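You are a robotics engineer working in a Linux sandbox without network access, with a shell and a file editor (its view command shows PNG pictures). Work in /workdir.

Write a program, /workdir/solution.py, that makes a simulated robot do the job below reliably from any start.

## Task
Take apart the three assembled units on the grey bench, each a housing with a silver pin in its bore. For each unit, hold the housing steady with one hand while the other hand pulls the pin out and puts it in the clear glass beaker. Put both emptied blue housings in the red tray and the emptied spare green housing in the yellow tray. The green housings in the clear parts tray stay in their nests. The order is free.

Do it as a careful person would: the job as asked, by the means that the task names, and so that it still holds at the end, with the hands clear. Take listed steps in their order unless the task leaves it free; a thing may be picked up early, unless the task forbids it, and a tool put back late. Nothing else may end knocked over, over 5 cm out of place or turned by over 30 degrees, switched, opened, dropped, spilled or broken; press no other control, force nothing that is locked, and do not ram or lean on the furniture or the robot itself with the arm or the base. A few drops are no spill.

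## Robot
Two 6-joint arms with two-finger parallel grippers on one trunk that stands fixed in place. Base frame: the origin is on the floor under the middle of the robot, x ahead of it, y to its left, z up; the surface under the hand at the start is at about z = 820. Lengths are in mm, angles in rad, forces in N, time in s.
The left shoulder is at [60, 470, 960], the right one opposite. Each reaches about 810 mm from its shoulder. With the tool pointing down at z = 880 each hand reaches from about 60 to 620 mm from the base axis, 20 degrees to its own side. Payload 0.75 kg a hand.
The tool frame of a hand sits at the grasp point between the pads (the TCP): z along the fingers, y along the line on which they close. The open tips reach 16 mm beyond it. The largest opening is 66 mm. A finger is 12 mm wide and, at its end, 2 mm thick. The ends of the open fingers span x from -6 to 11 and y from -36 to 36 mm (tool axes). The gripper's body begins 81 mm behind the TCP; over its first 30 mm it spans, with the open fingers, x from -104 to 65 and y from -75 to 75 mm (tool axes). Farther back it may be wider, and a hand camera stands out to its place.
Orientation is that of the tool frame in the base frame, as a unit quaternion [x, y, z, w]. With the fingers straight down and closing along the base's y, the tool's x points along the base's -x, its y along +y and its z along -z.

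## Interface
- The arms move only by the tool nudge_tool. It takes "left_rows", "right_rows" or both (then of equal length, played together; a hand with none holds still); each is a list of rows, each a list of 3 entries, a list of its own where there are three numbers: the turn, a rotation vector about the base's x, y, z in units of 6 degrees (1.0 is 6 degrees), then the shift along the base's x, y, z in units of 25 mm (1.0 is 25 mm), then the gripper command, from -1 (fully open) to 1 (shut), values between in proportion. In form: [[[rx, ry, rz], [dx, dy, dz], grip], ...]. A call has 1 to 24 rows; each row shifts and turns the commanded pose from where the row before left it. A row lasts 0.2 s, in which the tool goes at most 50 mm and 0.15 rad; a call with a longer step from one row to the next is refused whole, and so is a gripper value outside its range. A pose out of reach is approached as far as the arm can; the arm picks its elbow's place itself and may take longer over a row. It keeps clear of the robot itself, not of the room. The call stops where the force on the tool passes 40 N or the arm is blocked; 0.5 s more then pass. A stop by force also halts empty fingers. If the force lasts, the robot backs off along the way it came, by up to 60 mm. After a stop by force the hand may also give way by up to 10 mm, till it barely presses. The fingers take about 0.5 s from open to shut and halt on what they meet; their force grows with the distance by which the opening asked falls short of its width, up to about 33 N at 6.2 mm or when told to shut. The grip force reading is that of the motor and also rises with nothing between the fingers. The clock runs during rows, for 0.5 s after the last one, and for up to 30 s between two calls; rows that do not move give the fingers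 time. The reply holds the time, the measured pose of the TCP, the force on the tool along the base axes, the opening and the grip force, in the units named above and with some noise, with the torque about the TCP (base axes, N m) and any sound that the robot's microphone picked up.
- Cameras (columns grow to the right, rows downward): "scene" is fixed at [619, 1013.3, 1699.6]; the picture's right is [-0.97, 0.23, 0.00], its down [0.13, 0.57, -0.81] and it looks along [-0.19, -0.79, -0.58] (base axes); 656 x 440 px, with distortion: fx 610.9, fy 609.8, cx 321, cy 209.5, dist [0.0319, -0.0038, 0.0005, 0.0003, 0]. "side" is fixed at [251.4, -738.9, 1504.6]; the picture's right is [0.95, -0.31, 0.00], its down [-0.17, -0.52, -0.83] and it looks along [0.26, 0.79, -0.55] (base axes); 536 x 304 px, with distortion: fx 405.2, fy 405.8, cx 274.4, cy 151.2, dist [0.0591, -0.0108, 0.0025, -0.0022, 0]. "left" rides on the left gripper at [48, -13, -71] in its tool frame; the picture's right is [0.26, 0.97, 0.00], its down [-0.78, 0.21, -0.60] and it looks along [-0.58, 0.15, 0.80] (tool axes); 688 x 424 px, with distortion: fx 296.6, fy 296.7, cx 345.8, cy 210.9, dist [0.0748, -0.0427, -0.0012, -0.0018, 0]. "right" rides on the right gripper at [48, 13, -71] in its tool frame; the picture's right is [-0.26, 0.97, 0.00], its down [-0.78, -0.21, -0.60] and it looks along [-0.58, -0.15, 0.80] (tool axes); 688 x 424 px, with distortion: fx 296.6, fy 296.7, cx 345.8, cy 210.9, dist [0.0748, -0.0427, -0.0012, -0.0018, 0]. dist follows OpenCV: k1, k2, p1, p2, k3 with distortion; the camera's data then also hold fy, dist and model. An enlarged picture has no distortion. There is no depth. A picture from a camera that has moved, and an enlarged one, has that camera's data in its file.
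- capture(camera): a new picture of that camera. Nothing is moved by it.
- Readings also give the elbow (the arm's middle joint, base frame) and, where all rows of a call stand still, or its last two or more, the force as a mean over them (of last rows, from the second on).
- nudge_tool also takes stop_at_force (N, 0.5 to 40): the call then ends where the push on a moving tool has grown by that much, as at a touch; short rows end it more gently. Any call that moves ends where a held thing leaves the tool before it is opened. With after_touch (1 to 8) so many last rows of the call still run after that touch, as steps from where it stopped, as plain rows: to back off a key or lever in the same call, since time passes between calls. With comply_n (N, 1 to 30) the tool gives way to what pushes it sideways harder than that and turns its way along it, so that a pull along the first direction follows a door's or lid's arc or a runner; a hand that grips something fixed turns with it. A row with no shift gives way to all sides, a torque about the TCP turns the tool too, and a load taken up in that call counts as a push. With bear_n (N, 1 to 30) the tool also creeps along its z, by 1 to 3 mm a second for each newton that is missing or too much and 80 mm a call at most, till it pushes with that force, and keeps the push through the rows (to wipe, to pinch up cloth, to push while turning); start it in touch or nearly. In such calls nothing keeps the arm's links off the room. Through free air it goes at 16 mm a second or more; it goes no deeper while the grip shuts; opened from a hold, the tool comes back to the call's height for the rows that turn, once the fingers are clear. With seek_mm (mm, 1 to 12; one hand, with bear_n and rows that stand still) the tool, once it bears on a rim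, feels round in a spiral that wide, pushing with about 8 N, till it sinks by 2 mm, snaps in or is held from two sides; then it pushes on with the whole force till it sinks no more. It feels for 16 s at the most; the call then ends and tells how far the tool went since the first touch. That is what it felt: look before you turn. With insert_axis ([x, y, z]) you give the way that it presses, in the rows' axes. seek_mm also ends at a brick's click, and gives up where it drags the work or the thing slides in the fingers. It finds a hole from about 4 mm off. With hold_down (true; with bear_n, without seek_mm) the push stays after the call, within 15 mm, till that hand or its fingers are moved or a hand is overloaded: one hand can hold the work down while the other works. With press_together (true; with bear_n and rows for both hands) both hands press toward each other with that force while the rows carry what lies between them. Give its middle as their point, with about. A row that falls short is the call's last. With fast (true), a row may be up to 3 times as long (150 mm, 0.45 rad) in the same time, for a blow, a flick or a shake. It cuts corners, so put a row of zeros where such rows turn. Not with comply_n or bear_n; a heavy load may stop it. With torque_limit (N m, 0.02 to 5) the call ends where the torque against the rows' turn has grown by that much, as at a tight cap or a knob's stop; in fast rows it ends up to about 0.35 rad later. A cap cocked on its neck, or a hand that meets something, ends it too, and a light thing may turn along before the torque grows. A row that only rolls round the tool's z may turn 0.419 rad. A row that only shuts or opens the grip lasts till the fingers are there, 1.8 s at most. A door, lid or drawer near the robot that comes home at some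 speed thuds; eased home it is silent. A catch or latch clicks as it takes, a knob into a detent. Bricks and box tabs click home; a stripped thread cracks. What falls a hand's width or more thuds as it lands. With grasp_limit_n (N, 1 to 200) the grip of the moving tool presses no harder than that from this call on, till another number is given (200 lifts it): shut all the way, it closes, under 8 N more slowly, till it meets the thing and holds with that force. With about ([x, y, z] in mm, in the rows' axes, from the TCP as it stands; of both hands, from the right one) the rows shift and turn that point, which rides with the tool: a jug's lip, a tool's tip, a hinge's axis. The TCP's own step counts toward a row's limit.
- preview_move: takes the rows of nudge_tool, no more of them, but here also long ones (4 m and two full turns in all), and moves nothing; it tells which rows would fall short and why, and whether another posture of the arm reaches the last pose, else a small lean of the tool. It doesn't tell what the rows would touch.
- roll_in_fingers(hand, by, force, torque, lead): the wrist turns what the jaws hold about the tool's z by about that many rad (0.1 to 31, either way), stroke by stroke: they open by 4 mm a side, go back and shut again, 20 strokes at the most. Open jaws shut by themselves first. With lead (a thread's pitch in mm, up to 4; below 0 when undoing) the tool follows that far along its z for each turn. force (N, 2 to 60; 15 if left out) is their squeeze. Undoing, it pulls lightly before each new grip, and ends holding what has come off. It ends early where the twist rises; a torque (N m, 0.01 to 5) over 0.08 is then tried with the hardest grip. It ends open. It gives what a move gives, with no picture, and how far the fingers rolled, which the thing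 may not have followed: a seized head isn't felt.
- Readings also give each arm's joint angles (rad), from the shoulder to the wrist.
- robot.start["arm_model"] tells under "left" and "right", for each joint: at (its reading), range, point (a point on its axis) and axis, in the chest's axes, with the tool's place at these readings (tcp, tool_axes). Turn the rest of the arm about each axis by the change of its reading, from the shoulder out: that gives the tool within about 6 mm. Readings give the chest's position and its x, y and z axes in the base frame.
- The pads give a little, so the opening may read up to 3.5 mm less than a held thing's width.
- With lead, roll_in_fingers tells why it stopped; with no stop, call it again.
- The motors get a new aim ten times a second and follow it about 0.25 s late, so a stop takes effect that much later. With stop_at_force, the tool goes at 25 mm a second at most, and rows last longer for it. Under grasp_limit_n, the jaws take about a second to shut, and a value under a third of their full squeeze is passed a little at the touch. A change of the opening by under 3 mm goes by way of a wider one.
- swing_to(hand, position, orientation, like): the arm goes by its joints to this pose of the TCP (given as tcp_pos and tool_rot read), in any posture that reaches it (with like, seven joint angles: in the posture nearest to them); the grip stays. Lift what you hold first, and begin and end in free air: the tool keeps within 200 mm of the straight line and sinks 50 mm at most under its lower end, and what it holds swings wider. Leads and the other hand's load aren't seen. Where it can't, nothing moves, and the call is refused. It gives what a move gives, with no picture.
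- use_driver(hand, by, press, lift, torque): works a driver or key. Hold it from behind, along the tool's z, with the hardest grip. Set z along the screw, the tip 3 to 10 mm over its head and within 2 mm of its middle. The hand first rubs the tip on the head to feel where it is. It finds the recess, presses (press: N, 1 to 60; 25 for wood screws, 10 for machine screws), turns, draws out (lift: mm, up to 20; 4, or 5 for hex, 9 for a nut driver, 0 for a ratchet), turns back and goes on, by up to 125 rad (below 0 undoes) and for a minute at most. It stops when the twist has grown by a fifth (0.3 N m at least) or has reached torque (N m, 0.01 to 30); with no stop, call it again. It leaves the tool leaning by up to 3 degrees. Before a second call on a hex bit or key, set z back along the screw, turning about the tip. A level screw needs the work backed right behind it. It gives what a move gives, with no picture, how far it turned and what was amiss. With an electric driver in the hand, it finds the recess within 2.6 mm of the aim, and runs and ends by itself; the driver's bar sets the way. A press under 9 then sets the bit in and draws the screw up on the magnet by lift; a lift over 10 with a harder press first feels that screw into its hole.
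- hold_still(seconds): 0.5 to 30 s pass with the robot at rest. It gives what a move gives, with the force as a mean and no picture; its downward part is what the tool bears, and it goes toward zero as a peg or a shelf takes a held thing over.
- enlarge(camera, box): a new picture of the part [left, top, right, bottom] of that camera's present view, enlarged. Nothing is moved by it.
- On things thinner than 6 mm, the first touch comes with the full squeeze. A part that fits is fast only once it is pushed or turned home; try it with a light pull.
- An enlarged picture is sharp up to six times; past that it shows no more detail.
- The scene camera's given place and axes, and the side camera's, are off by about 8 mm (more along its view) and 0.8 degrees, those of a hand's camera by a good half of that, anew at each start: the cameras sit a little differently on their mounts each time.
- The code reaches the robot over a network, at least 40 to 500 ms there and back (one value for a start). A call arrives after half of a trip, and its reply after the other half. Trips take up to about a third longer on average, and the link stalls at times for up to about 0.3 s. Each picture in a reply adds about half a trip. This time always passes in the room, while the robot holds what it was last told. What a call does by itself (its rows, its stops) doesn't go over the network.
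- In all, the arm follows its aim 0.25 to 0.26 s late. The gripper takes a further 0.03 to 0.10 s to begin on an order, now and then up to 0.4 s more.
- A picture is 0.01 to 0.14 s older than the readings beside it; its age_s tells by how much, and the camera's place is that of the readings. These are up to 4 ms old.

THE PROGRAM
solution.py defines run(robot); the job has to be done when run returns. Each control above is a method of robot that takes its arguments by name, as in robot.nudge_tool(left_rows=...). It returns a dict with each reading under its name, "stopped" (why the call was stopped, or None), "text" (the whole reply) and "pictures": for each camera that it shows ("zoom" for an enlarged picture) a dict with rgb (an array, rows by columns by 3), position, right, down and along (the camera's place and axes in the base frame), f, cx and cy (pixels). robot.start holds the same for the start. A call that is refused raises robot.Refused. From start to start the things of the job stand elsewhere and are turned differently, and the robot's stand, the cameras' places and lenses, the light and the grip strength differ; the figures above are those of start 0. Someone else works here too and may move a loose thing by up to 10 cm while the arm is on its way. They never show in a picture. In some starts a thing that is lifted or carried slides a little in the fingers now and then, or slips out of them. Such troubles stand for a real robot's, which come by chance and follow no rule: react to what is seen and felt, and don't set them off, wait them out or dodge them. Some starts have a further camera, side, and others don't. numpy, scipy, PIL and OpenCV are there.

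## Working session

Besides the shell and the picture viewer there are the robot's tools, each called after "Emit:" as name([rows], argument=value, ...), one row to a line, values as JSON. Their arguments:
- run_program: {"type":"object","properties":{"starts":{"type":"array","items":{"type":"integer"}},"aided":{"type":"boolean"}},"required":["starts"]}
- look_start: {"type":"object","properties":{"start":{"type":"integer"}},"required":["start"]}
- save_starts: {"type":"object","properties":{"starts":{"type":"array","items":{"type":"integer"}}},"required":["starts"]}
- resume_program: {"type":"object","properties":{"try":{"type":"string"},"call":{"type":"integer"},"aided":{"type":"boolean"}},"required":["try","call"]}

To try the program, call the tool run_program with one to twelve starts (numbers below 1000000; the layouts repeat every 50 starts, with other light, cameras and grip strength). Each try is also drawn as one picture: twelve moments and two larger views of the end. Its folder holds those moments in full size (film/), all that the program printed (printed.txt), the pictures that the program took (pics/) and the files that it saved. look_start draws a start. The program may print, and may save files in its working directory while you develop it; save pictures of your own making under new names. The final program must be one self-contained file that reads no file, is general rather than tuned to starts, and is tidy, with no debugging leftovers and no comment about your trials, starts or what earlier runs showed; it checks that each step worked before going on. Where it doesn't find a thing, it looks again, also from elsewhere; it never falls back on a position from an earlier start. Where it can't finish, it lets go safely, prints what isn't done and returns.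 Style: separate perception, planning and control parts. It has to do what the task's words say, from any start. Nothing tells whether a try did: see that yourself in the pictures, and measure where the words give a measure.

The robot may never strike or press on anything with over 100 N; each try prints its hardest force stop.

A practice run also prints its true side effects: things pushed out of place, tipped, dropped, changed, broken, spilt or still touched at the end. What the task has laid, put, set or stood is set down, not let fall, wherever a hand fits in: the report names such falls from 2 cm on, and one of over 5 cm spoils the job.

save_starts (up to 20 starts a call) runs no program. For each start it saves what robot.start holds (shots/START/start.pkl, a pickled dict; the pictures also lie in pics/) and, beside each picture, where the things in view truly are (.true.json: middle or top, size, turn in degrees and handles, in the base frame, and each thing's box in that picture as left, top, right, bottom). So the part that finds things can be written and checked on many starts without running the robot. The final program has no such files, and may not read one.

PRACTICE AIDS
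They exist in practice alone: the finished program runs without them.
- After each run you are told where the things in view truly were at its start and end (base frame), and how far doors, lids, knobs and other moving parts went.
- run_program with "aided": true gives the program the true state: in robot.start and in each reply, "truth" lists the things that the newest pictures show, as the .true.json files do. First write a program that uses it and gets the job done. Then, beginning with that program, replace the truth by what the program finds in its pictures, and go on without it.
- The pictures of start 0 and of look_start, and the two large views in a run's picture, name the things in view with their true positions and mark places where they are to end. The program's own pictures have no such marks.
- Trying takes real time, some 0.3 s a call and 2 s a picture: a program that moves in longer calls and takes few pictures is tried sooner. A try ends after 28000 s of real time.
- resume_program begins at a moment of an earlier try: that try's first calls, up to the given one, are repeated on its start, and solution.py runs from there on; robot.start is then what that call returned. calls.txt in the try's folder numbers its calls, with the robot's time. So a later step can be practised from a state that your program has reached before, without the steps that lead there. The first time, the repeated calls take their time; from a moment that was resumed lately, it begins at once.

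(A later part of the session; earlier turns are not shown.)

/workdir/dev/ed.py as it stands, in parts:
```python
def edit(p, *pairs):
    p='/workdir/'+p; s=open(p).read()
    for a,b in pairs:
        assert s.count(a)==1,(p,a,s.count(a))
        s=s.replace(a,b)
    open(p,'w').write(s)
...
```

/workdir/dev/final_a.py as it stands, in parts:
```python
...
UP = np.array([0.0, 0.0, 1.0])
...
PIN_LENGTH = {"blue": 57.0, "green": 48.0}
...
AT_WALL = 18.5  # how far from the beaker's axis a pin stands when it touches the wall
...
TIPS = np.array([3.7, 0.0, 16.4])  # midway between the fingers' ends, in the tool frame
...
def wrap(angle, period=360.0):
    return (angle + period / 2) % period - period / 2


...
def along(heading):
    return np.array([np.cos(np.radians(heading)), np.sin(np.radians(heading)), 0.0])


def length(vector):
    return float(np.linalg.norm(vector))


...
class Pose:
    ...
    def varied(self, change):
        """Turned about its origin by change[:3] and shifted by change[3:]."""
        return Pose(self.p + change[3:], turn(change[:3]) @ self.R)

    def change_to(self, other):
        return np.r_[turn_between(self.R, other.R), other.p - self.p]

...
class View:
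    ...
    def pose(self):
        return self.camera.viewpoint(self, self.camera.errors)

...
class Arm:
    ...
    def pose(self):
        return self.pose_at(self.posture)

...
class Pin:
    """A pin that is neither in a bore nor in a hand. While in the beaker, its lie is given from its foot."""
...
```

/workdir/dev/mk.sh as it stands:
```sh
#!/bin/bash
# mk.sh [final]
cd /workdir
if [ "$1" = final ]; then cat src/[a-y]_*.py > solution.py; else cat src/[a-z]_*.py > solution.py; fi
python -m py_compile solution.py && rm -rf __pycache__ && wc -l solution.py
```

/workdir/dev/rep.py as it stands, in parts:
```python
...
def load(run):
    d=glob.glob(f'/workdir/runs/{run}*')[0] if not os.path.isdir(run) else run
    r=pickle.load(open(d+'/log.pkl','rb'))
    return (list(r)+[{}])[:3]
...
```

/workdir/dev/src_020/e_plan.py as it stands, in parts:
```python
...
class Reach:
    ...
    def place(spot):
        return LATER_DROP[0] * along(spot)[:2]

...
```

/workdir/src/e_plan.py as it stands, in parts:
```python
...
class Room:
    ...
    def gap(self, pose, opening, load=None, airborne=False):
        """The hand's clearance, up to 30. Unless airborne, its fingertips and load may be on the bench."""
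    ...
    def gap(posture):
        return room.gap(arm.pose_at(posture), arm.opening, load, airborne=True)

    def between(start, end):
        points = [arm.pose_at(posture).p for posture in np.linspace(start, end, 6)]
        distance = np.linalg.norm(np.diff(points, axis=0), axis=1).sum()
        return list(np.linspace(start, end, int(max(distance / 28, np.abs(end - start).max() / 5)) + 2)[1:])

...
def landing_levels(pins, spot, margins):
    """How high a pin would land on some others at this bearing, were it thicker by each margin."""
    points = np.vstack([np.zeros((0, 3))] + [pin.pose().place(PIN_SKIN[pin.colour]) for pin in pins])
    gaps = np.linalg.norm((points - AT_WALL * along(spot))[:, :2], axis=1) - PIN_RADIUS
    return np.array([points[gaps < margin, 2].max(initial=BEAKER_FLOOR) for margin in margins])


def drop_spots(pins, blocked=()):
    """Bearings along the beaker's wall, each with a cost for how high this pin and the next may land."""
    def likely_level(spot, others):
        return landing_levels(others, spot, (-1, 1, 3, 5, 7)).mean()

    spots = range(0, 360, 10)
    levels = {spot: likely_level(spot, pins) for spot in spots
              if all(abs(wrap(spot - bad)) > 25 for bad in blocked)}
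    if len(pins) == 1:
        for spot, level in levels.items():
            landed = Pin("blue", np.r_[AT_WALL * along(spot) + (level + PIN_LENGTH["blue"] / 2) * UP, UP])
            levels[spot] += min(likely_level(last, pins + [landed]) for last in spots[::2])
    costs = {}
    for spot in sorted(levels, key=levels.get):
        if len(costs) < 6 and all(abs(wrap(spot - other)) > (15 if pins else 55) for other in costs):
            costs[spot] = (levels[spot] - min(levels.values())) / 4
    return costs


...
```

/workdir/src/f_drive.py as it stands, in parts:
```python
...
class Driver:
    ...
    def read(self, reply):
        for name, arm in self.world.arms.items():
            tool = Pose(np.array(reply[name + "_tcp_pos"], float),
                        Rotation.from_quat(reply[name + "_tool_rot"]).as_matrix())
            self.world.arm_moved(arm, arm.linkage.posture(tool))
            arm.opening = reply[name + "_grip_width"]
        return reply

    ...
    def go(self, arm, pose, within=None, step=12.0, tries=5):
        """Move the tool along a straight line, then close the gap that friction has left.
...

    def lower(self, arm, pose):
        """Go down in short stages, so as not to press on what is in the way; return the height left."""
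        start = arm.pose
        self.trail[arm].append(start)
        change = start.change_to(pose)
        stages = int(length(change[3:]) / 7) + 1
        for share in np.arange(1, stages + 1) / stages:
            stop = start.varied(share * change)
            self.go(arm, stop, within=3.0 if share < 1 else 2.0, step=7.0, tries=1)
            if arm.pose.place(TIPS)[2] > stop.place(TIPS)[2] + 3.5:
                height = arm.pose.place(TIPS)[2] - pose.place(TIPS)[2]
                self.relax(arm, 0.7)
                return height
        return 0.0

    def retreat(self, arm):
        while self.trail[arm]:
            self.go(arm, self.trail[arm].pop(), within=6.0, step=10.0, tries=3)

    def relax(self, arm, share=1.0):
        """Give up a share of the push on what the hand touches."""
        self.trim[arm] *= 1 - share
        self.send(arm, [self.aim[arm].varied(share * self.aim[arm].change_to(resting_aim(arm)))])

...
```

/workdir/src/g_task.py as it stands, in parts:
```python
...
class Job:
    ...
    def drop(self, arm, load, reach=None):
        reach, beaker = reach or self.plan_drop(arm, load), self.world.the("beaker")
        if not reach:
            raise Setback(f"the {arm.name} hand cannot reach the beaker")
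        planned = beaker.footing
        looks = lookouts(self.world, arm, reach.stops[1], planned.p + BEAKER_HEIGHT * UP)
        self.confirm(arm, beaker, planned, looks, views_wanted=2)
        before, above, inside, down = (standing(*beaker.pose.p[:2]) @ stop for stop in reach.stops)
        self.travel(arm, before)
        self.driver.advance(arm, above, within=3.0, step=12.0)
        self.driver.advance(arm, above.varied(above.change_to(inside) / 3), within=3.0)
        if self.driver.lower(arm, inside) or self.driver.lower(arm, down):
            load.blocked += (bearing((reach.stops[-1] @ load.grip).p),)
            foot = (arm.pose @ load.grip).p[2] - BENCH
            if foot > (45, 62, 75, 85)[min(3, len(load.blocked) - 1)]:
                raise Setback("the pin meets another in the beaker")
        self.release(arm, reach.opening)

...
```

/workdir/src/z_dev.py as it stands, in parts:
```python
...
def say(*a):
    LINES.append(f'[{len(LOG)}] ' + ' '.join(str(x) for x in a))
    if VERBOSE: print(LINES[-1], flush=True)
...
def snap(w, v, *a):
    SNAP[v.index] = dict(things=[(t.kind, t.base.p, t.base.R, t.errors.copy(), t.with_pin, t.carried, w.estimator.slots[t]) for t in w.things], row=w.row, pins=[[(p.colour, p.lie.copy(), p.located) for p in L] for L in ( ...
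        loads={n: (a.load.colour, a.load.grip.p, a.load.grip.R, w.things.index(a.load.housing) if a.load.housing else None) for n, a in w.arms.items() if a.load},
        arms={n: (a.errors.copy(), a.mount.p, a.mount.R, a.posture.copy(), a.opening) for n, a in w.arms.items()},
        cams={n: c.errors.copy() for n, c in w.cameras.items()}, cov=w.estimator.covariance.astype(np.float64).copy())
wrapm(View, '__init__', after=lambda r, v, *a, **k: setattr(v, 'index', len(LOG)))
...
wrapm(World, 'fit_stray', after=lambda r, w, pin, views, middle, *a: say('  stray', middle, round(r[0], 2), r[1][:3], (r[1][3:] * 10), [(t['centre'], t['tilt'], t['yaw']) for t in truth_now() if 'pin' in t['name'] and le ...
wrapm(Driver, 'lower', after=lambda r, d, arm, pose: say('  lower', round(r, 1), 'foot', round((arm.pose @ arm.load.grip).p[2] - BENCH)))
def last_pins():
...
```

```bash
cd /workdir; python - <<'E'
import re,collections
runs=collections.defaultdict(list)
for l in open('/workdir/dev/drops.txt'):
    a,b=l.split('=>'); P=lambda s:[(n,int(r),int(bb),int(z),int(t)) for n,r,bb,z,t in re.findall(r'(\w)\(r(\d+) b(-?\d+) z(\d+) t(\d+)\)',s)]
    runs[a.split()[0]].append((P(a),P(b)))
W=lambda x:abs((x+180)%360-180)
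for k,D in runs.items():
    for j,(A,B) in enumerate(D):
        if len(A)==2 and len(B)==2 and min(p[3] for p in A) in (28,31,32,33) and min(A,key=lambda p:p[3])[4] in (0,1,2,179,180):
            old,new=sorted(A,key=lambda p:p[3])
            print(k[-9:],old[0]+new[0],'r1',old[1],'sep',W(old[2]-new[2]),'z',new[3],'=> sep',W(B[0][2]-B[1][2]),'r',[p[1] for p in B],[p[3] for p in B],'end',sorted(p[3] for p in D[-1][1]))
E
```

```text
0_start22 aa r1 17 sep 96 z 83 => sep 130 r [18, 17] [32, 32] end [28, 32, 32]
0_start23 sa r1 15 sep 134 z 79 => sep 140 r [16, 19] [32, 28] end [28, 32, 32]
0_start25 sa r1 17 sep 106 z 65 => sep 111 r [18, 18] [32, 28] end [28, 32, 32]
0_start26 sa r1 6 sep 135 z 81 => sep 146 r [17, 6] [80, 28] end [28, 76, 79]
0_start27 sa r1 7 sep 168 z 74 => sep 131 r [14, 17] [35, 28] end [28, 32, 35]
0_start28 sa r1 8 sep 120 z 82 => sep 150 r [13, 18] [76, 28] end [28, 77, 79]
0_start29 aa r1 17 sep 125 z 76 => sep 130 r [18, 17] [32, 32] end [28, 32, 32]
0_start60 aa r1 17 sep 111 z 81 => sep 88 r [19, 18] [56, 33] end [33, 56]
0_start61 sa r1 14 sep 115 z 78 => sep 129 r [18, 17] [32, 28] end [28, 32, 32]
0_start62 sa r1 17 sep 120 z 77 => sep 140 r [17, 17] [32, 28] end [28, 32, 32]
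0_start67 aa r1 18 sep 109 z 76 => sep 108 r [17, 17] [32, 32] end [32, 32]
1_start25 as r1 17 sep 135 z 81 => sep 176 r [18, 7] [32, 16] end [32, 57]
1_start25 aa r1 18 sep 148 z 73 => sep 142 r [19, 17] [57, 32] end [32, 57]
1_start26 aa r1 18 sep 101 z 78 => sep 113 r [17, 18] [32, 32] end [28, 32, 32]
1_start63 aa r1 18 sep 127 z 80 => sep 126 r [16, 16] [32, 32] end [28, 32, 32]
1_start64 aa r1 19 sep 125 z 77 => sep 151 r [18, 16] [32, 32] end [28, 32, 32]
1_start67 aa r1 15 sep 138 z 75 => sep 141 r [16, 17] [32, 32] end [28, 32, 32]
3_start51 aa r1 7 sep 158 z 88 => sep 163 r [11, 13] [32, 35] end [32, 35]
3_start65 aa r1 3 sep 104 z 91 => sep 121 r [19, 4] [89, 32] end [32, 89]
3_start66 aa r1 16 sep 142 z 80 => sep 161 r [17, 17] [32, 32] end [32, 32, 83]
_start100 aa r1 18 sep 102 z 79 => sep 180 r [18, 10] [32, 32] end [32, 32, 84]
_start102 aa r1 18 sep 125 z 78 => sep 165 r [19, 7] [33, 33] end [33, 33, 65]
_start104 aa r1 17 sep 117 z 74 => sep 155 r [18, 17] [32, 32] end [28, 32, 32]
_start107 aa r1 15 sep 127 z 76 => sep 131 r [15, 18] [32, 32] end [28, 32, 32]
_start109 aa r1 17 sep 136 z 78 => sep 133 r [14, 18] [32, 32] end [28, 32, 32]
_start111 aa r1 17 sep 124 z 78 => sep 122 r [18, 17] [32, 32] end [28, 32, 32]
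_start118 aa r1 17 sep 119 z 79 => sep 134 r [17, 18] [32, 32] end [28, 32, 32]
_start120 aa r1 17 sep 119 z 76 => sep 145 r [18, 12] [32, 32] end [28, 32, 32]
_start124 aa r1 17 sep 133 z 79 => sep 136 r [16, 18] [32, 32] end [28, 32, 32]
_start129 aa r1 18 sep 131 z 80 => sep 133 r [18, 17] [32, 32] end [28, 32, 32]
5_start50 aa r1 18 sep 127 z 74 => sep 124 r [15, 19] [32, 32] end [32, 32]
5_start59 aa r1 3 sep 151 z 93 => sep 179 r [5, 17] [32, 88] end [32, 88]
6_start50 aa r1 17 sep 107 z 86 => sep 150 r [18, 17] [32, 32] end [28, 32, 32]
6_start53 aa r1 18 sep 127 z 61 => sep 130 r [17, 16] [32, 32] end [28, 32, 32]
6_start61 aa r1 18 sep 129 z 77 => sep 136 r [16, 17] [32, 32] end [28, 32, 32]
6_start62 aa r1 17 sep 122 z 86 => sep 125 r [18, 17] [32, 32] end [28, 32, 32]
6_start66 aa r1 18 sep 129 z 89 => sep 136 r [19, 18] [32, 32] end [28, 32, 32]
6_start70 aa r1 18 sep 125 z 80 => sep 120 r [16, 19] [32, 32] end [28, 32, 32]
9_start36 aa r1 19 sep 125 z 83 => sep 131 r [18, 18] [32, 32] end [28, 32, 32]
_start304 aa r1 17 sep 114 z 80 => sep 122 r [18, 18] [32, 32] end [28, 32, 32]
_start313 aa r1 15 sep 148 z 80 => sep 154 r [19, 10] [32, 32] end [32, 32, 85]
_start317 aa r1 19 sep 115 z 75 => sep 164 r [18, 14] [32, 32] end [28, 32, 32]
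_start331 as r1 18 sep 137 z 75 => sep 155 r [17, 18] [32, 28] end [28, 32, 32]
_start332 aa r1 11 sep 131 z 74 => sep 161 r [15, 17] [32, 32] end [32, 32, 81]
_start337 aa r1 17 sep 138 z 76 => sep 144 r [17, 17] [32, 32] end [28, 32, 32]
_start338 aa r1 14 sep 151 z 73 => sep 172 r [16, 18] [32, 32] end [28, 32, 32]
_start339 as r1 18 sep 126 z 81 => sep 125 r [18, 18] [32, 28] end [28, 32, 32]
```

```bash
cd /workdir; cp -r src dev/src_030; python - <<'E'
import sys; sys.path.insert(0,'dev')
from ed import *
between('src/e_plan.py','def drop_spots(','    costs = {}\n','''def drop_spots(pins, blocked=()):
    """Bearings along the beaker's wall, each with a cost for how high this pin and the next may land."""
    def likely_level(spot, others, widest_margin):
        return landing_levels(others, spot, np.linspace(-1, widest_margin, 5)).mean()

    def level_with_last(spot):
        """The second pin keeps close to the first, which leaves the last one a wide gap."""
        level = likely_level(spot, pins, 3.5)
        landed = Pin("blue", np.r_[AT_WALL * along(spot) + (level + PIN_LENGTH["blue"] / 2) * UP, UP])
        return level + min(likely_level(last, pins + [landed], 10) for last in spots[::2])

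    spots = range(0, 360, 10)
    levels = {spot: (level_with_last(spot) if len(pins) == 1 else likely_level(spot, pins, 7))
              + sum(max(0, 20 - abs(wrap(spot - bad)) / 1.5) for bad in blocked) for spot in spots}
''')
between('src/f_drive.py','    def lower(','    def retreat(','''    def sink(self, arm, pose):
        """Go down a little, and give way if the hand is held back; friction seldom does that twice."""
        for _ in range(2):
            self.go(arm, pose, within=2.5, step=7.0, tries=1)
            if arm.pose.place(TIPS)[2] < pose.place(TIPS)[2] + 3.5:
                return True
            self.relax(arm, 0.7)
        return False

    def lower(self, arm, pose):
        """Go down in short stages, so as not to press on what is in the way; False if something is."""
        start = arm.pose
        self.trail[arm].append(start)
        change = start.change_to(pose)
        shares = np.linspace(0, 1, int(length(change[3:]) / 7) + 2)[1:]
        return all(self.sink(arm, start.varied(share * change)) for share in shares)

''')
edit('src/g_task.py',('if self.driver.lower(arm, inside) or self.driver.lower(arm, down):','if not (self.driver.lower(arm, inside) and self.driver.lower(arm, down)):'))
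edit('src/z_dev.py',("say('  lower', round(r, 1),","say('  lower', r,"))
E
sed -n '/^def drop_spots/,/^def plan_drop/p' src/e_plan.py; sed -n '/def sink/,/def relax/p' src/f_drive.py; cat > dev/t_sp.py <<'E'
exec(open('/workdir/dev/load.py').read())
def P(r,b,c='blue'): return Pin(c,np.r_[r*along(b)+(3.5+PIN_LENGTH[c]/2)*UP,UP])
for pins,bl in (([],()),([],(0,)),([P(18,0)],()),([P(17,0)],()),([P(15,0)],()),([P(11,0)],()),([P(18,0)],(100,)),([P(18,0),P(18,120)],()),([P(18,0),P(18,120)],(240,)),([P(18,0),P(18,120)],(240,240)),([P(19,0),P(10,154)],()),([P(19,0),P(10,154)],(270,)),([Pin('blue',np.r_[0,0,30,np.sin(1.01),0,np.cos(1.01)])],())):
    t=time.time(); print({k:round(v,1) for k,v in drop_spots(pins,bl).items()},round(time.time()-t,1))
E
OMP_NUM_THREADS=1 python dev/t_sp.py | sed 's/np.float64//g'; cat dev/p0.txt
```

```text
def drop_spots(pins, blocked=()):
    """Bearings along the beaker's wall, each with a cost for how high this pin and the next may land."""
    def likely_level(spot, others, widest_margin):
        return landing_levels(others, spot, np.linspace(-1, widest_margin, 5)).mean()

    def level_with_last(spot):
        """The second pin keeps close to the first, which leaves the last one a wide gap."""
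        level = likely_level(spot, pins, 3.5)
        landed = Pin("blue", np.r_[AT_WALL * along(spot) + (level + PIN_LENGTH["blue"] / 2) * UP, UP])
        return level + min(likely_level(last, pins + [landed], 10) for last in spots[::2])

    spots = range(0, 360, 10)
    levels = {spot: (level_with_last(spot) if len(pins) == 1 else likely_level(spot, pins, 7))
              + sum(max(0, 20 - abs(wrap(spot - bad)) / 1.5) for bad in blocked) for spot in spots}
    costs = {}
    for spot in sorted(levels, key=levels.get):
        if len(costs) < 6 and all(abs(wrap(spot - other)) > (15 if pins else 55) for other in costs):
            costs[spot] = (levels[spot] - min(levels.values())) / 4
    return costs


def plan_drop(world, arm, colour, grip, spots, beside_other=False):
    def sink(self, arm, pose):
        """Go down a little, and give way if the hand is held back; friction seldom does that twice."""
        for _ in range(2):
            self.go(arm, pose, within=2.5, step=7.0, tries=1)
            if arm.pose.place(TIPS)[2] < pose.place(TIPS)[2] + 3.5:
                return True
            self.relax(arm, 0.7)
        return False

    def lower(self, arm, pose):
        """Go down in short stages, so as not to press on what is in the way; False if something is."""
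        start = arm.pose
        self.trail[arm].append(start)
        change = start.change_to(pose)
        shares = np.linspace(0, 1, int(length(change[3:]) / 7) + 2)[1:]
        return all(self.sink(arm, start.varied(share * change)) for share in shares)

    def retreat(self, arm):
        while self.trail[arm]:
            self.go(arm, self.trail[arm].pop(), within=6.0, step=10.0, tries=3)

    def relax(self, arm, share=1.0):
{0: (0.0), 60: (0.0), 120: (0.0), 180: (0.0), 240: (0.0), 300: (0.0)} 0.0
{30: (0.0), 90: (0.0), 150: (0.0), 210: (0.0), 270: (0.0), 330: (0.0)} 0.0
{110: (0.0), 130: (0.0), 230: (0.0), 250: (0.0), 150: (2.9), 200: (2.9)} 0.3
{110: (0.0), 130: (0.0), 230: (0.0), 250: (0.0), 150: (2.9), 200: (2.9)} 0.3
{120: (0.0), 140: (0.0), 220: (0.0), 240: (0.0), 160: (2.8), 190: (2.8)} 0.3
{150: (0.0), 210: (0.0), 170: (2.8), 190: (2.8), 130: (8.0), 230: (8.0)} 0.3
{130: (0.0), 230: (0.0), 250: (0.0), 150: (2.9), 200: (2.9), 110: (3.3)} 0.3
{230: (0.0), 250: (1.5), 210: (8.6), 270: (8.6), 0: (11.4), 20: (11.4)} 0.0
{230: (0.0), 260: (1.2), 210: (5.2), 0: (8.1), 20: (8.1), 40: (8.1)} 0.0
{260: (0.0), 230: (0.5), 210: (2.4), 0: (5.2), 20: (5.2), 40: (5.2)} 0.0
{270: (0.0), 0: (2.8), 20: (2.8), 40: (2.8), 60: (2.8), 80: (2.8)} 0.0
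{0: (0.0), 20: (0.0), 40: (0.0), 60: (0.0), 80: (0.0), 100: (0.0)} 0.0
{90: (0.0), 120: (0.1), 270: (0.2), 250: (0.2), 230: (0.5), 70: (1.1)} 0.3
```

```bash
cd /workdir; sed -i 's/np.linspace(-1, widest_margin, 5)/np.linspace(-1, widest_margin, 9)/; s/for last in spots\[::2\])/for last in spots)/' src/e_plan.py; OMP_NUM_THREADS=1 python dev/t_sp.py | sed 's/np.float64//g'; dev/mk.sh
```

```text
{0: (0.0), 60: (0.0), 120: (0.0), 180: (0.0), 240: (0.0), 300: (0.0)} 0.0
{30: (0.0), 90: (0.0), 150: (0.0), 210: (0.0), 270: (0.0), 330: (0.0)} 0.0
{250: (0.0), 110: (0.1), 130: (0.1), 220: (1.7), 150: (3.3), 200: (4.9)} 0.5
{250: (0.0), 110: (0.1), 130: (1.7), 230: (1.7), 150: (3.3), 210: (3.3)} 0.6
{120: (0.0), 240: (0.0), 140: (1.6), 220: (1.6), 160: (4.8), 190: (4.8)} 0.6
{150: (0.0), 210: (0.0), 190: (1.6), 170: (3.2), 130: (5.8), 230: (5.8)} 0.4
{250: (0.0), 130: (0.1), 220: (1.7), 150: (3.3), 110: (3.4), 200: (4.9)} 0.4
{240: (0.0), 260: (4.8), 220: (6.3), 0: (12.7), 20: (12.7), 40: (12.7)} 0.0
{230: (0.0), 250: (0.8), 210: (4.6), 270: (4.6), 0: (7.8), 20: (7.8)} 0.0
{260: (0.0), 230: (0.2), 210: (1.4), 0: (4.6), 20: (4.6), 40: (4.6)} 0.0
{270: (0.0), 0: (1.6), 20: (1.6), 40: (1.6), 60: (1.6), 80: (1.6)} 0.0
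{0: (0.0), 20: (0.0), 40: (0.0), 60: (0.0), 80: (0.0), 100: (0.0)} 0.0
{110: (0.0), 250: (0.1), 90: (0.5), 270: (0.6), 230: (0.9), 130: (1.1)} 0.5
2567 solution.py
```

Emit:
run_program(starts=[413,432,434,436,400,402,416,425,433,422], aided=true)

```text
start 413: the program ran to its end; ended at 447 s after 251 calls; force stops 0; side effects: none; picture: runs/031_start413/film.png
truly, at the start (base frame, mm): bearing housing middle [410.0, -150.0, 831.0], turned -90.0 degrees; aluminium pin middle [410.0, -150.0, 848.0], turned -90.0 degrees; lab beaker middle [642.0, 10.0, 867.0], turned 10.0 degrees; bearing housing middle [410.0, -20.0, 831.0], turned -90.0 degrees; aluminium pin middle [410.0, -20.0, 848.0], turned -90.0 degrees; spare bearing housing middle [410.0, 110.0, 830.0], turned -90.0 degrees; short aluminium pin middle [410.0, 110.0, 844.0], turned -90.0 degrees; reject tray middle [591.0, -159.0, 837.0], turned 17.0 degrees; hold tray middle [603.0, 172.0, 839.0], turned -163.0 degrees
truly, at the end (base frame, mm): bearing housing middle [574.0, -117.0, 835.0], turned -145.0 degrees; aluminium pin middle [640.0, -6.0, 852.0], turned -45.0 degrees; lab beaker middle [644.0, 11.0, 867.0], turned 9.0 degrees; bearing housing middle [603.0, -194.0, 835.0], turned -115.0 degrees; aluminium pin middle [646.0, 29.0, 852.0], turned -46.0 degrees; spare bearing housing middle [604.0, 171.0, 835.0], turned -77.0 degrees; short aluminium pin middle [663.0, 8.0, 848.0], turned -43.0 degrees; reject tray middle [591.0, -159.0, 837.0], turned 17.0 degrees; hold tray middle [603.0, 172.0, 839.0], turned -163.0 degrees
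truly, parts that move: inspect button slides from 0 (shut) to 4 (open) mm: -0 at the start, -0 to -0 on the way, -0 at the end; recipe dial turns from -45 (shut) to 45 (open) degrees: -45 at the start, -45 to -45 on the way, -45 at the end; beacon switch turns from 0 (shut) to 90 (open) degrees: 90 at the start, 90 to 90 on the way, 90 at the end; camera switch turns from 0 (shut) to 90 (open) degrees: 90 at the start, 90 to 90 on the way, 90 at the end
PINS ['r17 z32 t0', 'r18 z32 t0', 'r19 z28 t0'] True
[]

start 432: the program ran to its end; ended at 485 s after 245 calls; force stops 0; side effects: none; picture: runs/031_start432/film.png
truly, at the start (base frame, mm): bearing housing middle [410.0, -100.0, 831.0], turned -90.0 degrees; aluminium pin middle [410.0, -100.0, 848.0], turned -90.0 degrees; lab beaker middle [540.0, 49.0, 867.0], turned 121.0 degrees; bearing housing middle [410.0, 30.0, 831.0], turned -90.0 degrees; aluminium pin middle [410.0, 30.0, 848.0], turned -90.0 degrees; spare bearing housing middle [410.0, 160.0, 830.0], turned -90.0 degrees; short aluminium pin middle [410.0, 160.0, 844.0], turned -90.0 degrees; reject tray middle [585.0, -143.0, 837.0], turned -169.0 degrees; hold tray middle [650.0, 217.0, 837.0], turned -69.0 degrees; laptop power plug middle [590.0, -297.0, 865.0], turned 90.0 degrees
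truly, at the end (base frame, mm): bearing housing middle [593.0, -190.0, 835.0], turned -152.0 degrees; aluminium pin middle [553.0, 39.0, 852.0], turned -74.0 degrees; lab beaker middle [548.0, 54.0, 867.0], turned 115.0 degrees; bearing housing middle [579.0, -111.0, 835.0], turned -112.0 degrees; aluminium pin middle [557.0, 64.0, 852.0], turned -83.0 degrees; spare bearing housing middle [630.0, 209.0, 834.0], turned -73.0 degrees; short aluminium pin middle [529.0, 57.0, 848.0], turned -149.0 degrees; reject tray middle [585.0, -143.0, 837.0], turned -169.0 degrees; hold tray middle [650.0, 217.0, 837.0], turned -69.0 degrees; laptop power plug middle [590.0, -297.0, 865.0], turned 90.0 degrees
truly, parts that move: inspect button slides from 0 (shut) to 4 (open) mm: -0 at the start, -0 to -0 on the way, -0 at the end; recipe dial turns from -45 (shut) to 45 (open) degrees: -45 at the start, -45 to -45 on the way, -45 at the end; beacon switch turns from 0 (shut) to 90 (open) degrees: 90 at the start, 90 to 90 on the way, 90 at the end; camera switch turns from 0 (shut) to 90 (open) degrees: 90 at the start, 90 to 90 on the way, 90 at the end
PINS ['r16 z32 t0', 'r13 z32 t0', 'r19 z28 t0'] True
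[]

start 434: the program ran to its end; ended at 470 s after 260 calls; force stops 2, the hardest at 40 N; side effects: none; picture: runs/031_start434/film.png
truly, at the start (base frame, mm): bearing housing middle [360.0, -200.0, 831.0], turned -90.0 degrees; aluminium pin middle [360.0, -200.0, 848.0], turned -90.0 degrees; lab beaker middle [631.0, -23.0, 867.0], turned 21.0 degrees; bearing housing middle [360.0, -70.0, 831.0], turned -90.0 degrees; aluminium pin middle [360.0, -70.0, 848.0], turned -90.0 degrees; spare bearing housing middle [360.0, 60.0, 830.0], turned -90.0 degrees; short aluminium pin middle [360.0, 60.0, 844.0], turned -90.0 degrees; reject tray middle [494.0, -281.0, 839.0], turned -93.0 degrees; hold tray middle [508.0, 159.0, 837.0], turned 85.0 degrees; inspect button middle [555.0, 262.0, 880.0], slid to -0.0 (shut 0.0, open 4.0); laptop power plug middle [540.0, -397.0, 865.0], turned 90.0 degrees; recipe dial middle [555.0, 317.0, 880.0], turned to -45.0 degrees (shut -45.0, open 45.0); camera data plug middle [540.0, -483.0, 877.0], turned 90.0 degrees; beacon switch middle [555.0, 372.0, 880.0], turned to 90.0 degrees (shut 0.0, open 90.0)
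truly, at the end (base frame, mm): bearing housing middle [520.0, -282.0, 837.0], turned -83.0 degrees; aluminium pin middle [632.0, -55.0, 888.0], turned -140.0 degrees; lab beaker middle [625.0, -36.0, 867.0], turned 16.0 degrees; bearing housing middle [448.0, -279.0, 837.0], turned -107.0 degrees; spare bearing housing middle [546.0, 157.0, 834.0], turned -54.0 degrees; short aluminium pin middle [608.0, -35.0, 884.0], turned -176.0 degrees; reject tray middle [494.0, -281.0, 839.0], turned -93.0 degrees; hold tray middle [508.0, 159.0, 837.0], turned 85.0 degrees; laptop power plug middle [540.0, -397.0, 865.0], turned 90.0 degrees; inspect button middle [555.0, 262.0, 880.0], slid to -0.0 (shut 0.0, open 4.0); recipe dial middle [555.0, 317.0, 880.0], turned to -45.0 degrees (shut -45.0, open 45.0); beacon switch middle [555.0, 372.0, 880.0], turned to 90.0 degrees (shut 0.0, open 90.0); camera switch middle [555.0, 425.0, 880.0], turned to 90.0 degrees (shut 0.0, open 90.0); camera data plug middle [540.0, -483.0, 877.0], turned 90.0 degrees
truly, parts that move: inspect button slides from 0 (shut) to 4 (open) mm: -0 at the start, -0 to -0 on the way, -0 at the end; recipe dial turns from -45 (shut) to 45 (open) degrees: -45 at the start, -45 to -45 on the way, -45 at the end; beacon switch turns from 0 (shut) to 90 (open) degrees: 90 at the start, 90 to 90 on the way, 90 at the end; camera switch turns from 0 (shut) to 90 (open) degrees: 90 at the start, 90 to 90 on the way, 90 at the end
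PINS ['r17 z64 t8', 'r18 z68 t6', 'r1 z29 t60'] True
['[43] STOP stopped in row 3 (right hand): the force on the tool passed its limit ', '[123] STOP stopped in row 3 (right hand): the force on the tool passed its limit']

start 436: the program ran to its end; ended at 504 s after 271 calls; force stops 0; side effects: none; picture: runs/031_start436/film.png
truly, at the start (base frame, mm): bearing housing middle [360.0, -100.0, 831.0], turned -90.0 degrees; aluminium pin middle [360.0, -100.0, 848.0], turned -90.0 degrees; lab beaker middle [643.0, 54.0, 867.0], turned 5.0 degrees; bearing housing middle [360.0, 30.0, 831.0], turned -90.0 degrees; aluminium pin middle [360.0, 30.0, 848.0], turned -90.0 degrees; spare bearing housing middle [360.0, 160.0, 830.0], turned -90.0 degrees; short aluminium pin middle [360.0, 160.0, 844.0], turned -90.0 degrees; reject tray middle [572.0, -132.0, 837.0], turned -139.0 degrees; hold tray middle [520.0, 236.0, 837.0], turned -77.0 degrees; inspect button middle [555.0, 362.0, 880.0], slid to -0.0 (shut 0.0, open 4.0); recipe dial middle [555.0, 417.0, 880.0], turned to -45.0 degrees (shut -45.0, open 45.0); laptop power plug middle [540.0, -297.0, 865.0], turned 90.0 degrees; beacon switch middle [555.0, 472.0, 880.0], turned to 90.0 degrees (shut 0.0, open 90.0)
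truly, at the end (base frame, mm): bearing housing middle [600.0, -167.0, 835.0], turned -142.0 degrees; aluminium pin middle [651.0, 48.0, 849.0], turned -17.0 degrees; lab beaker middle [649.0, 47.0, 867.0], turned 2.0 degrees; bearing housing middle [556.0, -115.0, 835.0], turned -114.0 degrees; aluminium pin middle [653.0, 29.0, 888.0], turned -58.0 degrees; spare bearing housing middle [487.0, 216.0, 834.0], turned -75.0 degrees; short aluminium pin middle [668.0, 57.0, 885.0], turned -59.0 degrees; reject tray middle [572.0, -132.0, 837.0], turned -139.0 degrees; hold tray middle [520.0, 236.0, 837.0], turned -77.0 degrees; laptop power plug middle [540.0, -297.0, 865.0], turned 90.0 degrees; camera data plug middle [540.0, -383.0, 877.0], turned 90.0 degrees; inspect button middle [555.0, 362.0, 880.0], slid to -0.0 (shut 0.0, open 4.0); recipe dial middle [555.0, 417.0, 880.0], turned to -45.0 degrees (shut -45.0, open 45.0); beacon switch middle [555.0, 472.0, 880.0], turned to 90.0 degrees (shut 0.0, open 90.0)
truly, parts that move: inspect button slides from 0 (shut) to 4 (open) mm: -0 at the start, -0 to -0 on the way, -0 at the end; recipe dial turns from -45 (shut) to 45 (open) degrees: -45 at the start, -45 to -45 on the way, -45 at the end; beacon switch turns from 0 (shut) to 90 (open) degrees: 90 at the start, 90 to 90 on the way, 90 at the end; camera switch turns from 0 (shut) to 90 (open) degrees: 90 at the start, 90 to 90 on the way, 90 at the end
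Setback: the pin meets another in the beaker
PINS ['r2 z29 t59', 'r18 z68 t3', 'r21 z65 t1'] True
[]

start 400: the program ran to its end; ended at 600 s after 316 calls; force stops 0; side effects: none; picture: runs/031_start400/film.png
truly, at the start (base frame, mm): bearing housing middle [360.0, -150.0, 831.0], turned -90.0 degrees; aluminium pin middle [360.0, -150.0, 848.0], turned -90.0 degrees; lab beaker middle [569.0, 2.0, 867.0], turned 123.0 degrees; bearing housing middle [360.0, -20.0, 831.0], turned -90.0 degrees; aluminium pin middle [360.0, -20.0, 848.0], turned -90.0 degrees; spare bearing housing middle [360.0, 110.0, 830.0], turned -90.0 degrees; short aluminium pin middle [360.0, 110.0, 844.0], turned -90.0 degrees; reject tray middle [622.0, -177.0, 837.0], turned -10.0 degrees; hold tray middle [478.0, 173.0, 837.0], turned -177.0 degrees; inspect button middle [555.0, 312.0, 880.0], slid to -0.0 (shut 0.0, open 4.0); laptop power plug middle [540.0, -347.0, 865.0], turned 90.0 degrees
truly, at the end (base frame, mm): bearing housing middle [603.0, -219.0, 835.0], turned -177.0 degrees; aluminium pin middle [585.0, -6.0, 852.0], turned -42.0 degrees; lab beaker middle [577.0, 9.0, 867.0], turned 123.0 degrees; bearing housing middle [631.0, -145.0, 835.0], turned -113.0 degrees; aluminium pin middle [582.0, 26.0, 852.0], turned -49.0 degrees; spare bearing housing middle [484.0, 135.0, 834.0], turned -88.0 degrees; short aluminium pin middle [561.0, 13.0, 900.0], turned -47.0 degrees; reject tray middle [622.0, -177.0, 837.0], turned -10.0 degrees; hold tray middle [478.0, 173.0, 837.0], turned -177.0 degrees; laptop power plug middle [540.0, -347.0, 865.0], turned 90.0 degrees; inspect button middle [555.0, 312.0, 880.0], slid to -0.0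 (shut 0.0, open 4.0); camera data plug middle [540.0, -433.0, 877.0], turned 90.0 degrees; recipe dial middle [555.0, 367.0, 880.0], turned to -45.0 degrees (shut -45.0, open 45.0); beacon switch middle [555.0, 422.0, 880.0], turned to 90.0 degrees (shut 0.0, open 90.0)
truly, parts that move: inspect button slides from 0 (shut) to 4 (open) mm: -0 at the start, -0 to -0 on the way, -0 at the end; recipe dial turns from -45 (shut) to 45 (open) degrees: -45 at the start, -45 to -45 on the way, -45 at the end; beacon switch turns from 0 (shut) to 90 (open) degrees: 90 at the start, 90 to 90 on the way, 90 at the end; camera switch turns from 0 (shut) to 90 (open) degrees: 90 at the start, 90 to 90 on the way, 90 at the end
Setback: the pin meets another in the beaker
Setback: the pin meets another in the beaker
Setback: the green housing is no longer before the left hand
PINS ['r17 z32 t0', 'r18 z32 t0', 'r16 z80 t21'] True
[]

start 402: the program ran to its end; ended at 470 s after 242 calls; force stops 0; side effects: none; picture: runs/031_start402/film.png
truly, at the start (base frame, mm): bearing housing middle [360.0, -100.0, 831.0], turned -90.0 degrees; aluminium pin middle [360.0, -100.0, 848.0], turned -90.0 degrees; lab beaker middle [564.0, 32.0, 867.0], turned 140.0 degrees; bearing housing middle [360.0, 30.0, 831.0], turned -90.0 degrees; aluminium pin middle [360.0, 30.0, 848.0], turned -90.0 degrees; spare bearing housing middle [360.0, 160.0, 830.0], turned -90.0 degrees; short aluminium pin middle [360.0, 160.0, 844.0], turned -90.0 degrees; reject tray middle [620.0, -133.0, 837.0], turned -6.0 degrees; hold tray middle [516.0, 236.0, 837.0], turned -82.0 degrees; laptop power plug middle [540.0, -297.0, 865.0], turned 90.0 degrees; inspect button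 middle [555.0, 362.0, 880.0], slid to -0.0 (shut 0.0, open 4.0); camera data plug middle [540.0, -383.0, 877.0], turned 90.0 degrees
truly, at the end (base frame, mm): bearing housing middle [606.0, -181.0, 835.0], turned -96.0 degrees; aluminium pin middle [577.0, 10.0, 852.0], turned -59.0 degrees; lab beaker middle [567.0, 22.0, 867.0], turned 142.0 degrees; bearing housing middle [634.0, -113.0, 835.0], turned -72.0 degrees; aluminium pin middle [550.0, 23.0, 852.0], turned -47.0 degrees; spare bearing housing middle [567.0, 243.0, 834.0], turned -69.0 degrees; short aluminium pin middle [570.0, 38.0, 901.0], turned -68.0 degrees; reject tray middle [620.0, -133.0, 837.0], turned -6.0 degrees; hold tray middle [516.0, 236.0, 837.0], turned -82.0 degrees; laptop power plug middle [540.0, -297.0, 865.0], turned 90.0 degrees; camera data plug middle [540.0, -383.0, 877.0], turned 90.0 degrees; inspect button middle [555.0, 362.0, 880.0], slid to -0.0 (shut 0.0, open 4.0); recipe dial middle [555.0, 417.0, 880.0], turned to -45.0 degrees (shut -45.0, open 45.0); beacon switch middle [555.0, 472.0, 880.0], turned to 90.0 degrees (shut 0.0, open 90.0)
truly, parts that move: inspect button slides from 0 (shut) to 4 (open) mm: -0 at the start, -0 to -0 on the way, -0 at the end; recipe dial turns from -45 (shut) to 45 (open) degrees: -45 at the start, -45 to -45 on the way, -45 at the end; beacon switch turns from 0 (shut) to 90 (open) degrees: 90 at the start, 90 to 90 on the way, 90 at the end; camera switch turns from 0 (shut) to 90 (open) degrees: 90 at the start, 90 to 90 on the way, 90 at the end
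Setback: the right hand's camera does not show the red tray
PINS ['r16 z32 t0', 'r17 z32 t0', 'r16 z81 t20'] False
[]

start 416: the program ran to its end; ended at 441 s after 263 calls; force stops 2, the hardest at 40 N; side effects: none; picture: runs/031_start416/film.png
truly, at the start (base frame, mm): bearing housing middle [410.0, -150.0, 831.0], turned -90.0 degrees; aluminium pin middle [410.0, -150.0, 848.0], turned -90.0 degrees; lab beaker middle [624.0, -8.0, 867.0], turned 22.0 degrees; bearing housing middle [410.0, -20.0, 831.0], turned -90.0 degrees; aluminium pin middle [410.0, -20.0, 848.0], turned -90.0 degrees; spare bearing housing middle [410.0, 110.0, 830.0], turned -90.0 degrees; short aluminium pin middle [410.0, 110.0, 844.0], turned -90.0 degrees; reject tray middle [673.0, -181.0, 837.0], turned -159.0 degrees; hold tray middle [557.0, 180.0, 837.0], turned 44.0 degrees; inspect button middle [605.0, 312.0, 880.0], slid to -0.0 (shut 0.0, open 4.0); laptop power plug middle [590.0, -347.0, 865.0], turned 90.0 degrees; recipe dial middle [605.0, 367.0, 880.0], turned to -45.0 degrees (shut -45.0, open 45.0); camera data plug middle [590.0, -433.0, 877.0], turned 90.0 degrees; beacon switch middle [605.0, 422.0, 880.0], turned to 90.0 degrees (shut 0.0, open 90.0)
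truly, at the end (base frame, mm): bearing housing middle [654.0, -139.0, 835.0], turned -138.0 degrees; aluminium pin middle [638.0, -8.0, 852.0], turned -75.0 degrees; lab beaker middle [640.0, -4.0, 867.0], turned 22.0 degrees; bearing housing middle [680.0, -204.0, 835.0], turned -178.0 degrees; aluminium pin middle [653.0, 11.0, 853.0], turned -12.0 degrees; spare bearing housing middle [557.0, 183.0, 834.0], turned -75.0 degrees; short aluminium pin middle [653.0, -18.0, 887.0], turned -43.0 degrees; reject tray middle [673.0, -181.0, 837.0], turned -159.0 degrees; hold tray middle [557.0, 180.0, 837.0], turned 44.0 degrees
truly, parts that move: inspect button slides from 0 (shut) to 4 (open) mm: -0 at the start, -0 to -0 on the way, -0 at the end; recipe dial turns from -45 (shut) to 45 (open) degrees: -45 at the start, -45 to -45 on the way, -45 at the end; beacon switch turns from 0 (shut) to 90 (open) degrees: 90 at the start, 90 to 90 on the way, 90 at the end; camera switch turns from 0 (shut) to 90 (open) degrees: 90 at the start, 90 to 90 on the way, 90 at the end
PINS ['r4 z32 t48', 'r20 z33 t1', 'r19 z67 t3'] True
['[197] STOP stopped in row 3 (left hand): the force on the tool passed its limit ', '[198] STOP stopped in row 5 (left hand): the force on the tool passed its limit ']

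start 425: the program ran to its end; ended at 424 s after 254 calls; force stops 0; side effects: none; picture: runs/031_start425/film.png
truly, at the start (base frame, mm): bearing housing middle [410.0, -200.0, 831.0], turned -90.0 degrees; aluminium pin middle [410.0, -200.0, 848.0], turned -90.0 degrees; lab beaker middle [674.0, -68.0, 867.0], turned 124.0 degrees; bearing housing middle [410.0, -70.0, 831.0], turned -90.0 degrees; aluminium pin middle [410.0, -70.0, 848.0], turned -90.0 degrees; spare bearing housing middle [410.0, 60.0, 830.0], turned -90.0 degrees; short aluminium pin middle [410.0, 60.0, 844.0], turned -90.0 degrees; reject tray middle [612.0, -232.0, 837.0], turned 96.0 degrees; hold tray middle [581.0, 92.0, 837.0], turned 83.0 degrees; laptop power plug middle [590.0, -397.0, 865.0], turned 90.0 degrees; inspect button middle [605.0, 262.0, 880.0], slid to -0.0 (shut 0.0, open 4.0)
truly, at the end (base frame, mm): bearing housing middle [639.0, -232.0, 835.0], turned -109.0 degrees; aluminium pin middle [685.0, -59.0, 875.0], turned -150.0 degrees; lab beaker middle [674.0, -75.0, 867.0], turned 119.0 degrees; bearing housing middle [570.0, -239.0, 835.0], turned -102.0 degrees; aluminium pin middle [657.0, -63.0, 853.0], turned -110.0 degrees; spare bearing housing middle [558.0, 95.0, 834.0], turned -64.0 degrees; short aluminium pin middle [676.0, -83.0, 848.0], turned -99.0 degrees; reject tray middle [612.0, -232.0, 837.0], turned 96.0 degrees; hold tray middle [581.0, 92.0, 837.0], turned 83.0 degrees
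truly, parts that move: inspect button slides from 0 (shut) to 4 (open) mm: -0 at the start, -0 to -0 on the way, -0 at the end; recipe dial turns from -45 (shut) to 45 (open) degrees: -45 at the start, -45 to -45 on the way, -45 at the end; beacon switch turns from 0 (shut) to 90 (open) degrees: 90 at the start, 90 to 90 on the way, 90 at the end; camera switch turns from 0 (shut) to 90 (open) degrees: 90 at the start, 90 to 90 on the way, 90 at the end
PINS ['r19 z55 t9', 'r21 z33 t1', 'r8 z28 t52'] False
[]

start 433: the program ran to its end; ended at 437 s after 259 calls; force stops 0; side effects: none; picture: runs/031_start433/film.png
truly, at the start (base frame, mm): bearing housing middle [360.0, -200.0, 831.0], turned -90.0 degrees; aluminium pin middle [360.0, -200.0, 848.0], turned -90.0 degrees; lab beaker middle [637.0, -28.0, 867.0], turned 9.0 degrees; bearing housing middle [360.0, -70.0, 831.0], turned -90.0 degrees; aluminium pin middle [360.0, -70.0, 848.0], turned -90.0 degrees; spare bearing housing middle [360.0, 60.0, 830.0], turned -90.0 degrees; short aluminium pin middle [360.0, 60.0, 844.0], turned -90.0 degrees; reject tray middle [589.0, -232.0, 837.0], turned 119.0 degrees; hold tray middle [473.0, 125.0, 837.0], turned 173.0 degrees; laptop power plug middle [540.0, -397.0, 865.0], turned 90.0 degrees; camera data plug middle [540.0, -483.0, 877.0], turned 90.0 degrees; inspect button middle [555.0, 262.0, 880.0], slid to -0.0 (shut 0.0, open 4.0); recipe dial middle [555.0, 317.0, 880.0], turned to -45.0 degrees (shut -45.0, open 45.0)
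truly, at the end (base frame, mm): bearing housing middle [632.0, -212.0, 835.0], turned -62.0 degrees; aluminium pin middle [622.0, -25.0, 852.0], turned -149.0 degrees; lab beaker middle [637.0, -26.0, 867.0], turned 5.0 degrees; bearing housing middle [550.0, -256.0, 835.0], turned -67.0 degrees; aluminium pin middle [648.0, -11.0, 852.0], turned -160.0 degrees; spare bearing housing middle [479.0, 160.0, 834.0], turned -71.0 degrees; short aluminium pin middle [650.0, -40.0, 848.0], turned -159.0 degrees; reject tray middle [589.0, -232.0, 837.0], turned 119.0 degrees; hold tray middle [473.0, 125.0, 837.0], turned 173.0 degrees; laptop power plug middle [540.0, -397.0, 865.0], turned 90.0 degrees; recipe dial middle [555.0, 317.0, 880.0], turned to -45.0 degrees (shut -45.0, open 45.0); inspect button middle [555.0, 262.0, 880.0], slid to -0.0 (shut 0.0, open 4.0); beacon switch middle [555.0, 372.0, 880.0], turned to 90.0 degrees (shut 0.0, open 90.0); camera switch middle [555.0, 425.0, 880.0], turned to 90.0 degrees (shut 0.0, open 90.0); camera data plug middle [540.0, -483.0, 877.0], turned 90.0 degrees
truly, parts that move: inspect button slides from 0 (shut) to 4 (open) mm: -0 at the start, -0 to -0 on the way, -0 at the end; recipe dial turns from -45 (shut) to 45 (open) degrees: -45 at the start, -45 to -45 on the way, -45 at the end; beacon switch turns from 0 (shut) to 90 (open) degrees: 90 at the start, 90 to 90 on the way, 90 at the end; camera switch turns from 0 (shut) to 90 (open) degrees: 90 at the start, 90 to 90 on the way, 90 at the end
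PINS ['r15 z32 t0', 'r19 z32 t0', 'r19 z28 t0'] False
[]

start 422: the program ran to its end; ended at 498 s after 291 calls; force stops 0; side effects: none; picture: runs/031_start422/film.png
truly, at the start (base frame, mm): bearing housing middle [460.0, -150.0, 831.0], turned -90.0 degrees; aluminium pin middle [460.0, -150.0, 848.0], turned -90.0 degrees; lab beaker middle [625.0, 16.0, 867.0], turned 0.0 degrees; bearing housing middle [460.0, -20.0, 831.0], turned -90.0 degrees; aluminium pin middle [460.0, -20.0, 848.0], turned -90.0 degrees; spare bearing housing middle [460.0, 110.0, 830.0], turned -90.0 degrees; short aluminium pin middle [460.0, 110.0, 844.0], turned -90.0 degrees; reject tray middle [672.0, -185.0, 837.0], turned -66.0 degrees; hold tray middle [700.0, 195.0, 837.0], turned -56.0 degrees; inspect button middle [655.0, 312.0, 880.0], slid to -0.0 (shut 0.0, open 4.0); laptop power plug middle [640.0, -347.0, 865.0], turned 90.0 degrees
truly, at the end (base frame, mm): bearing housing middle [631.0, -205.0, 835.0], turned -76.0 degrees; aluminium pin middle [616.0, 9.0, 852.0], turned -37.0 degrees; lab beaker middle [630.0, 7.0, 867.0], turned -5.0 degrees; bearing housing middle [696.0, -174.0, 835.0], turned -155.0 degrees; aluminium pin middle [639.0, -10.0, 852.0], turned -49.0 degrees; spare bearing housing middle [693.0, 167.0, 834.0], turned -139.0 degrees; short aluminium pin middle [646.0, 17.0, 848.0], turned -65.0 degrees; reject tray middle [672.0, -185.0, 837.0], turned -66.0 degrees; hold tray middle [700.0, 195.0, 837.0], turned -56.0 degrees
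truly, parts that move: inspect button slides from 0 (shut) to 4 (open) mm: -0 at the start, -0 to -0 on the way, -0 at the end; recipe dial turns from -45 (shut) to 45 (open) degrees: -45 at the start, -45 to -45 on the way, -45 at the end; beacon switch turns from 0 (shut) to 90 (open) degrees: 90 at the start, 90 to 90 on the way, 90 at the end; camera switch turns from 0 (shut) to 90 (open) degrees: 90 at the start, 90 to 90 on the way, 90 at the end
Setback: the left hand's camera does not show the beaker
PINS ['r14 z32 t0', 'r19 z32 t0', 'r19 z28 t0'] True
[]
```

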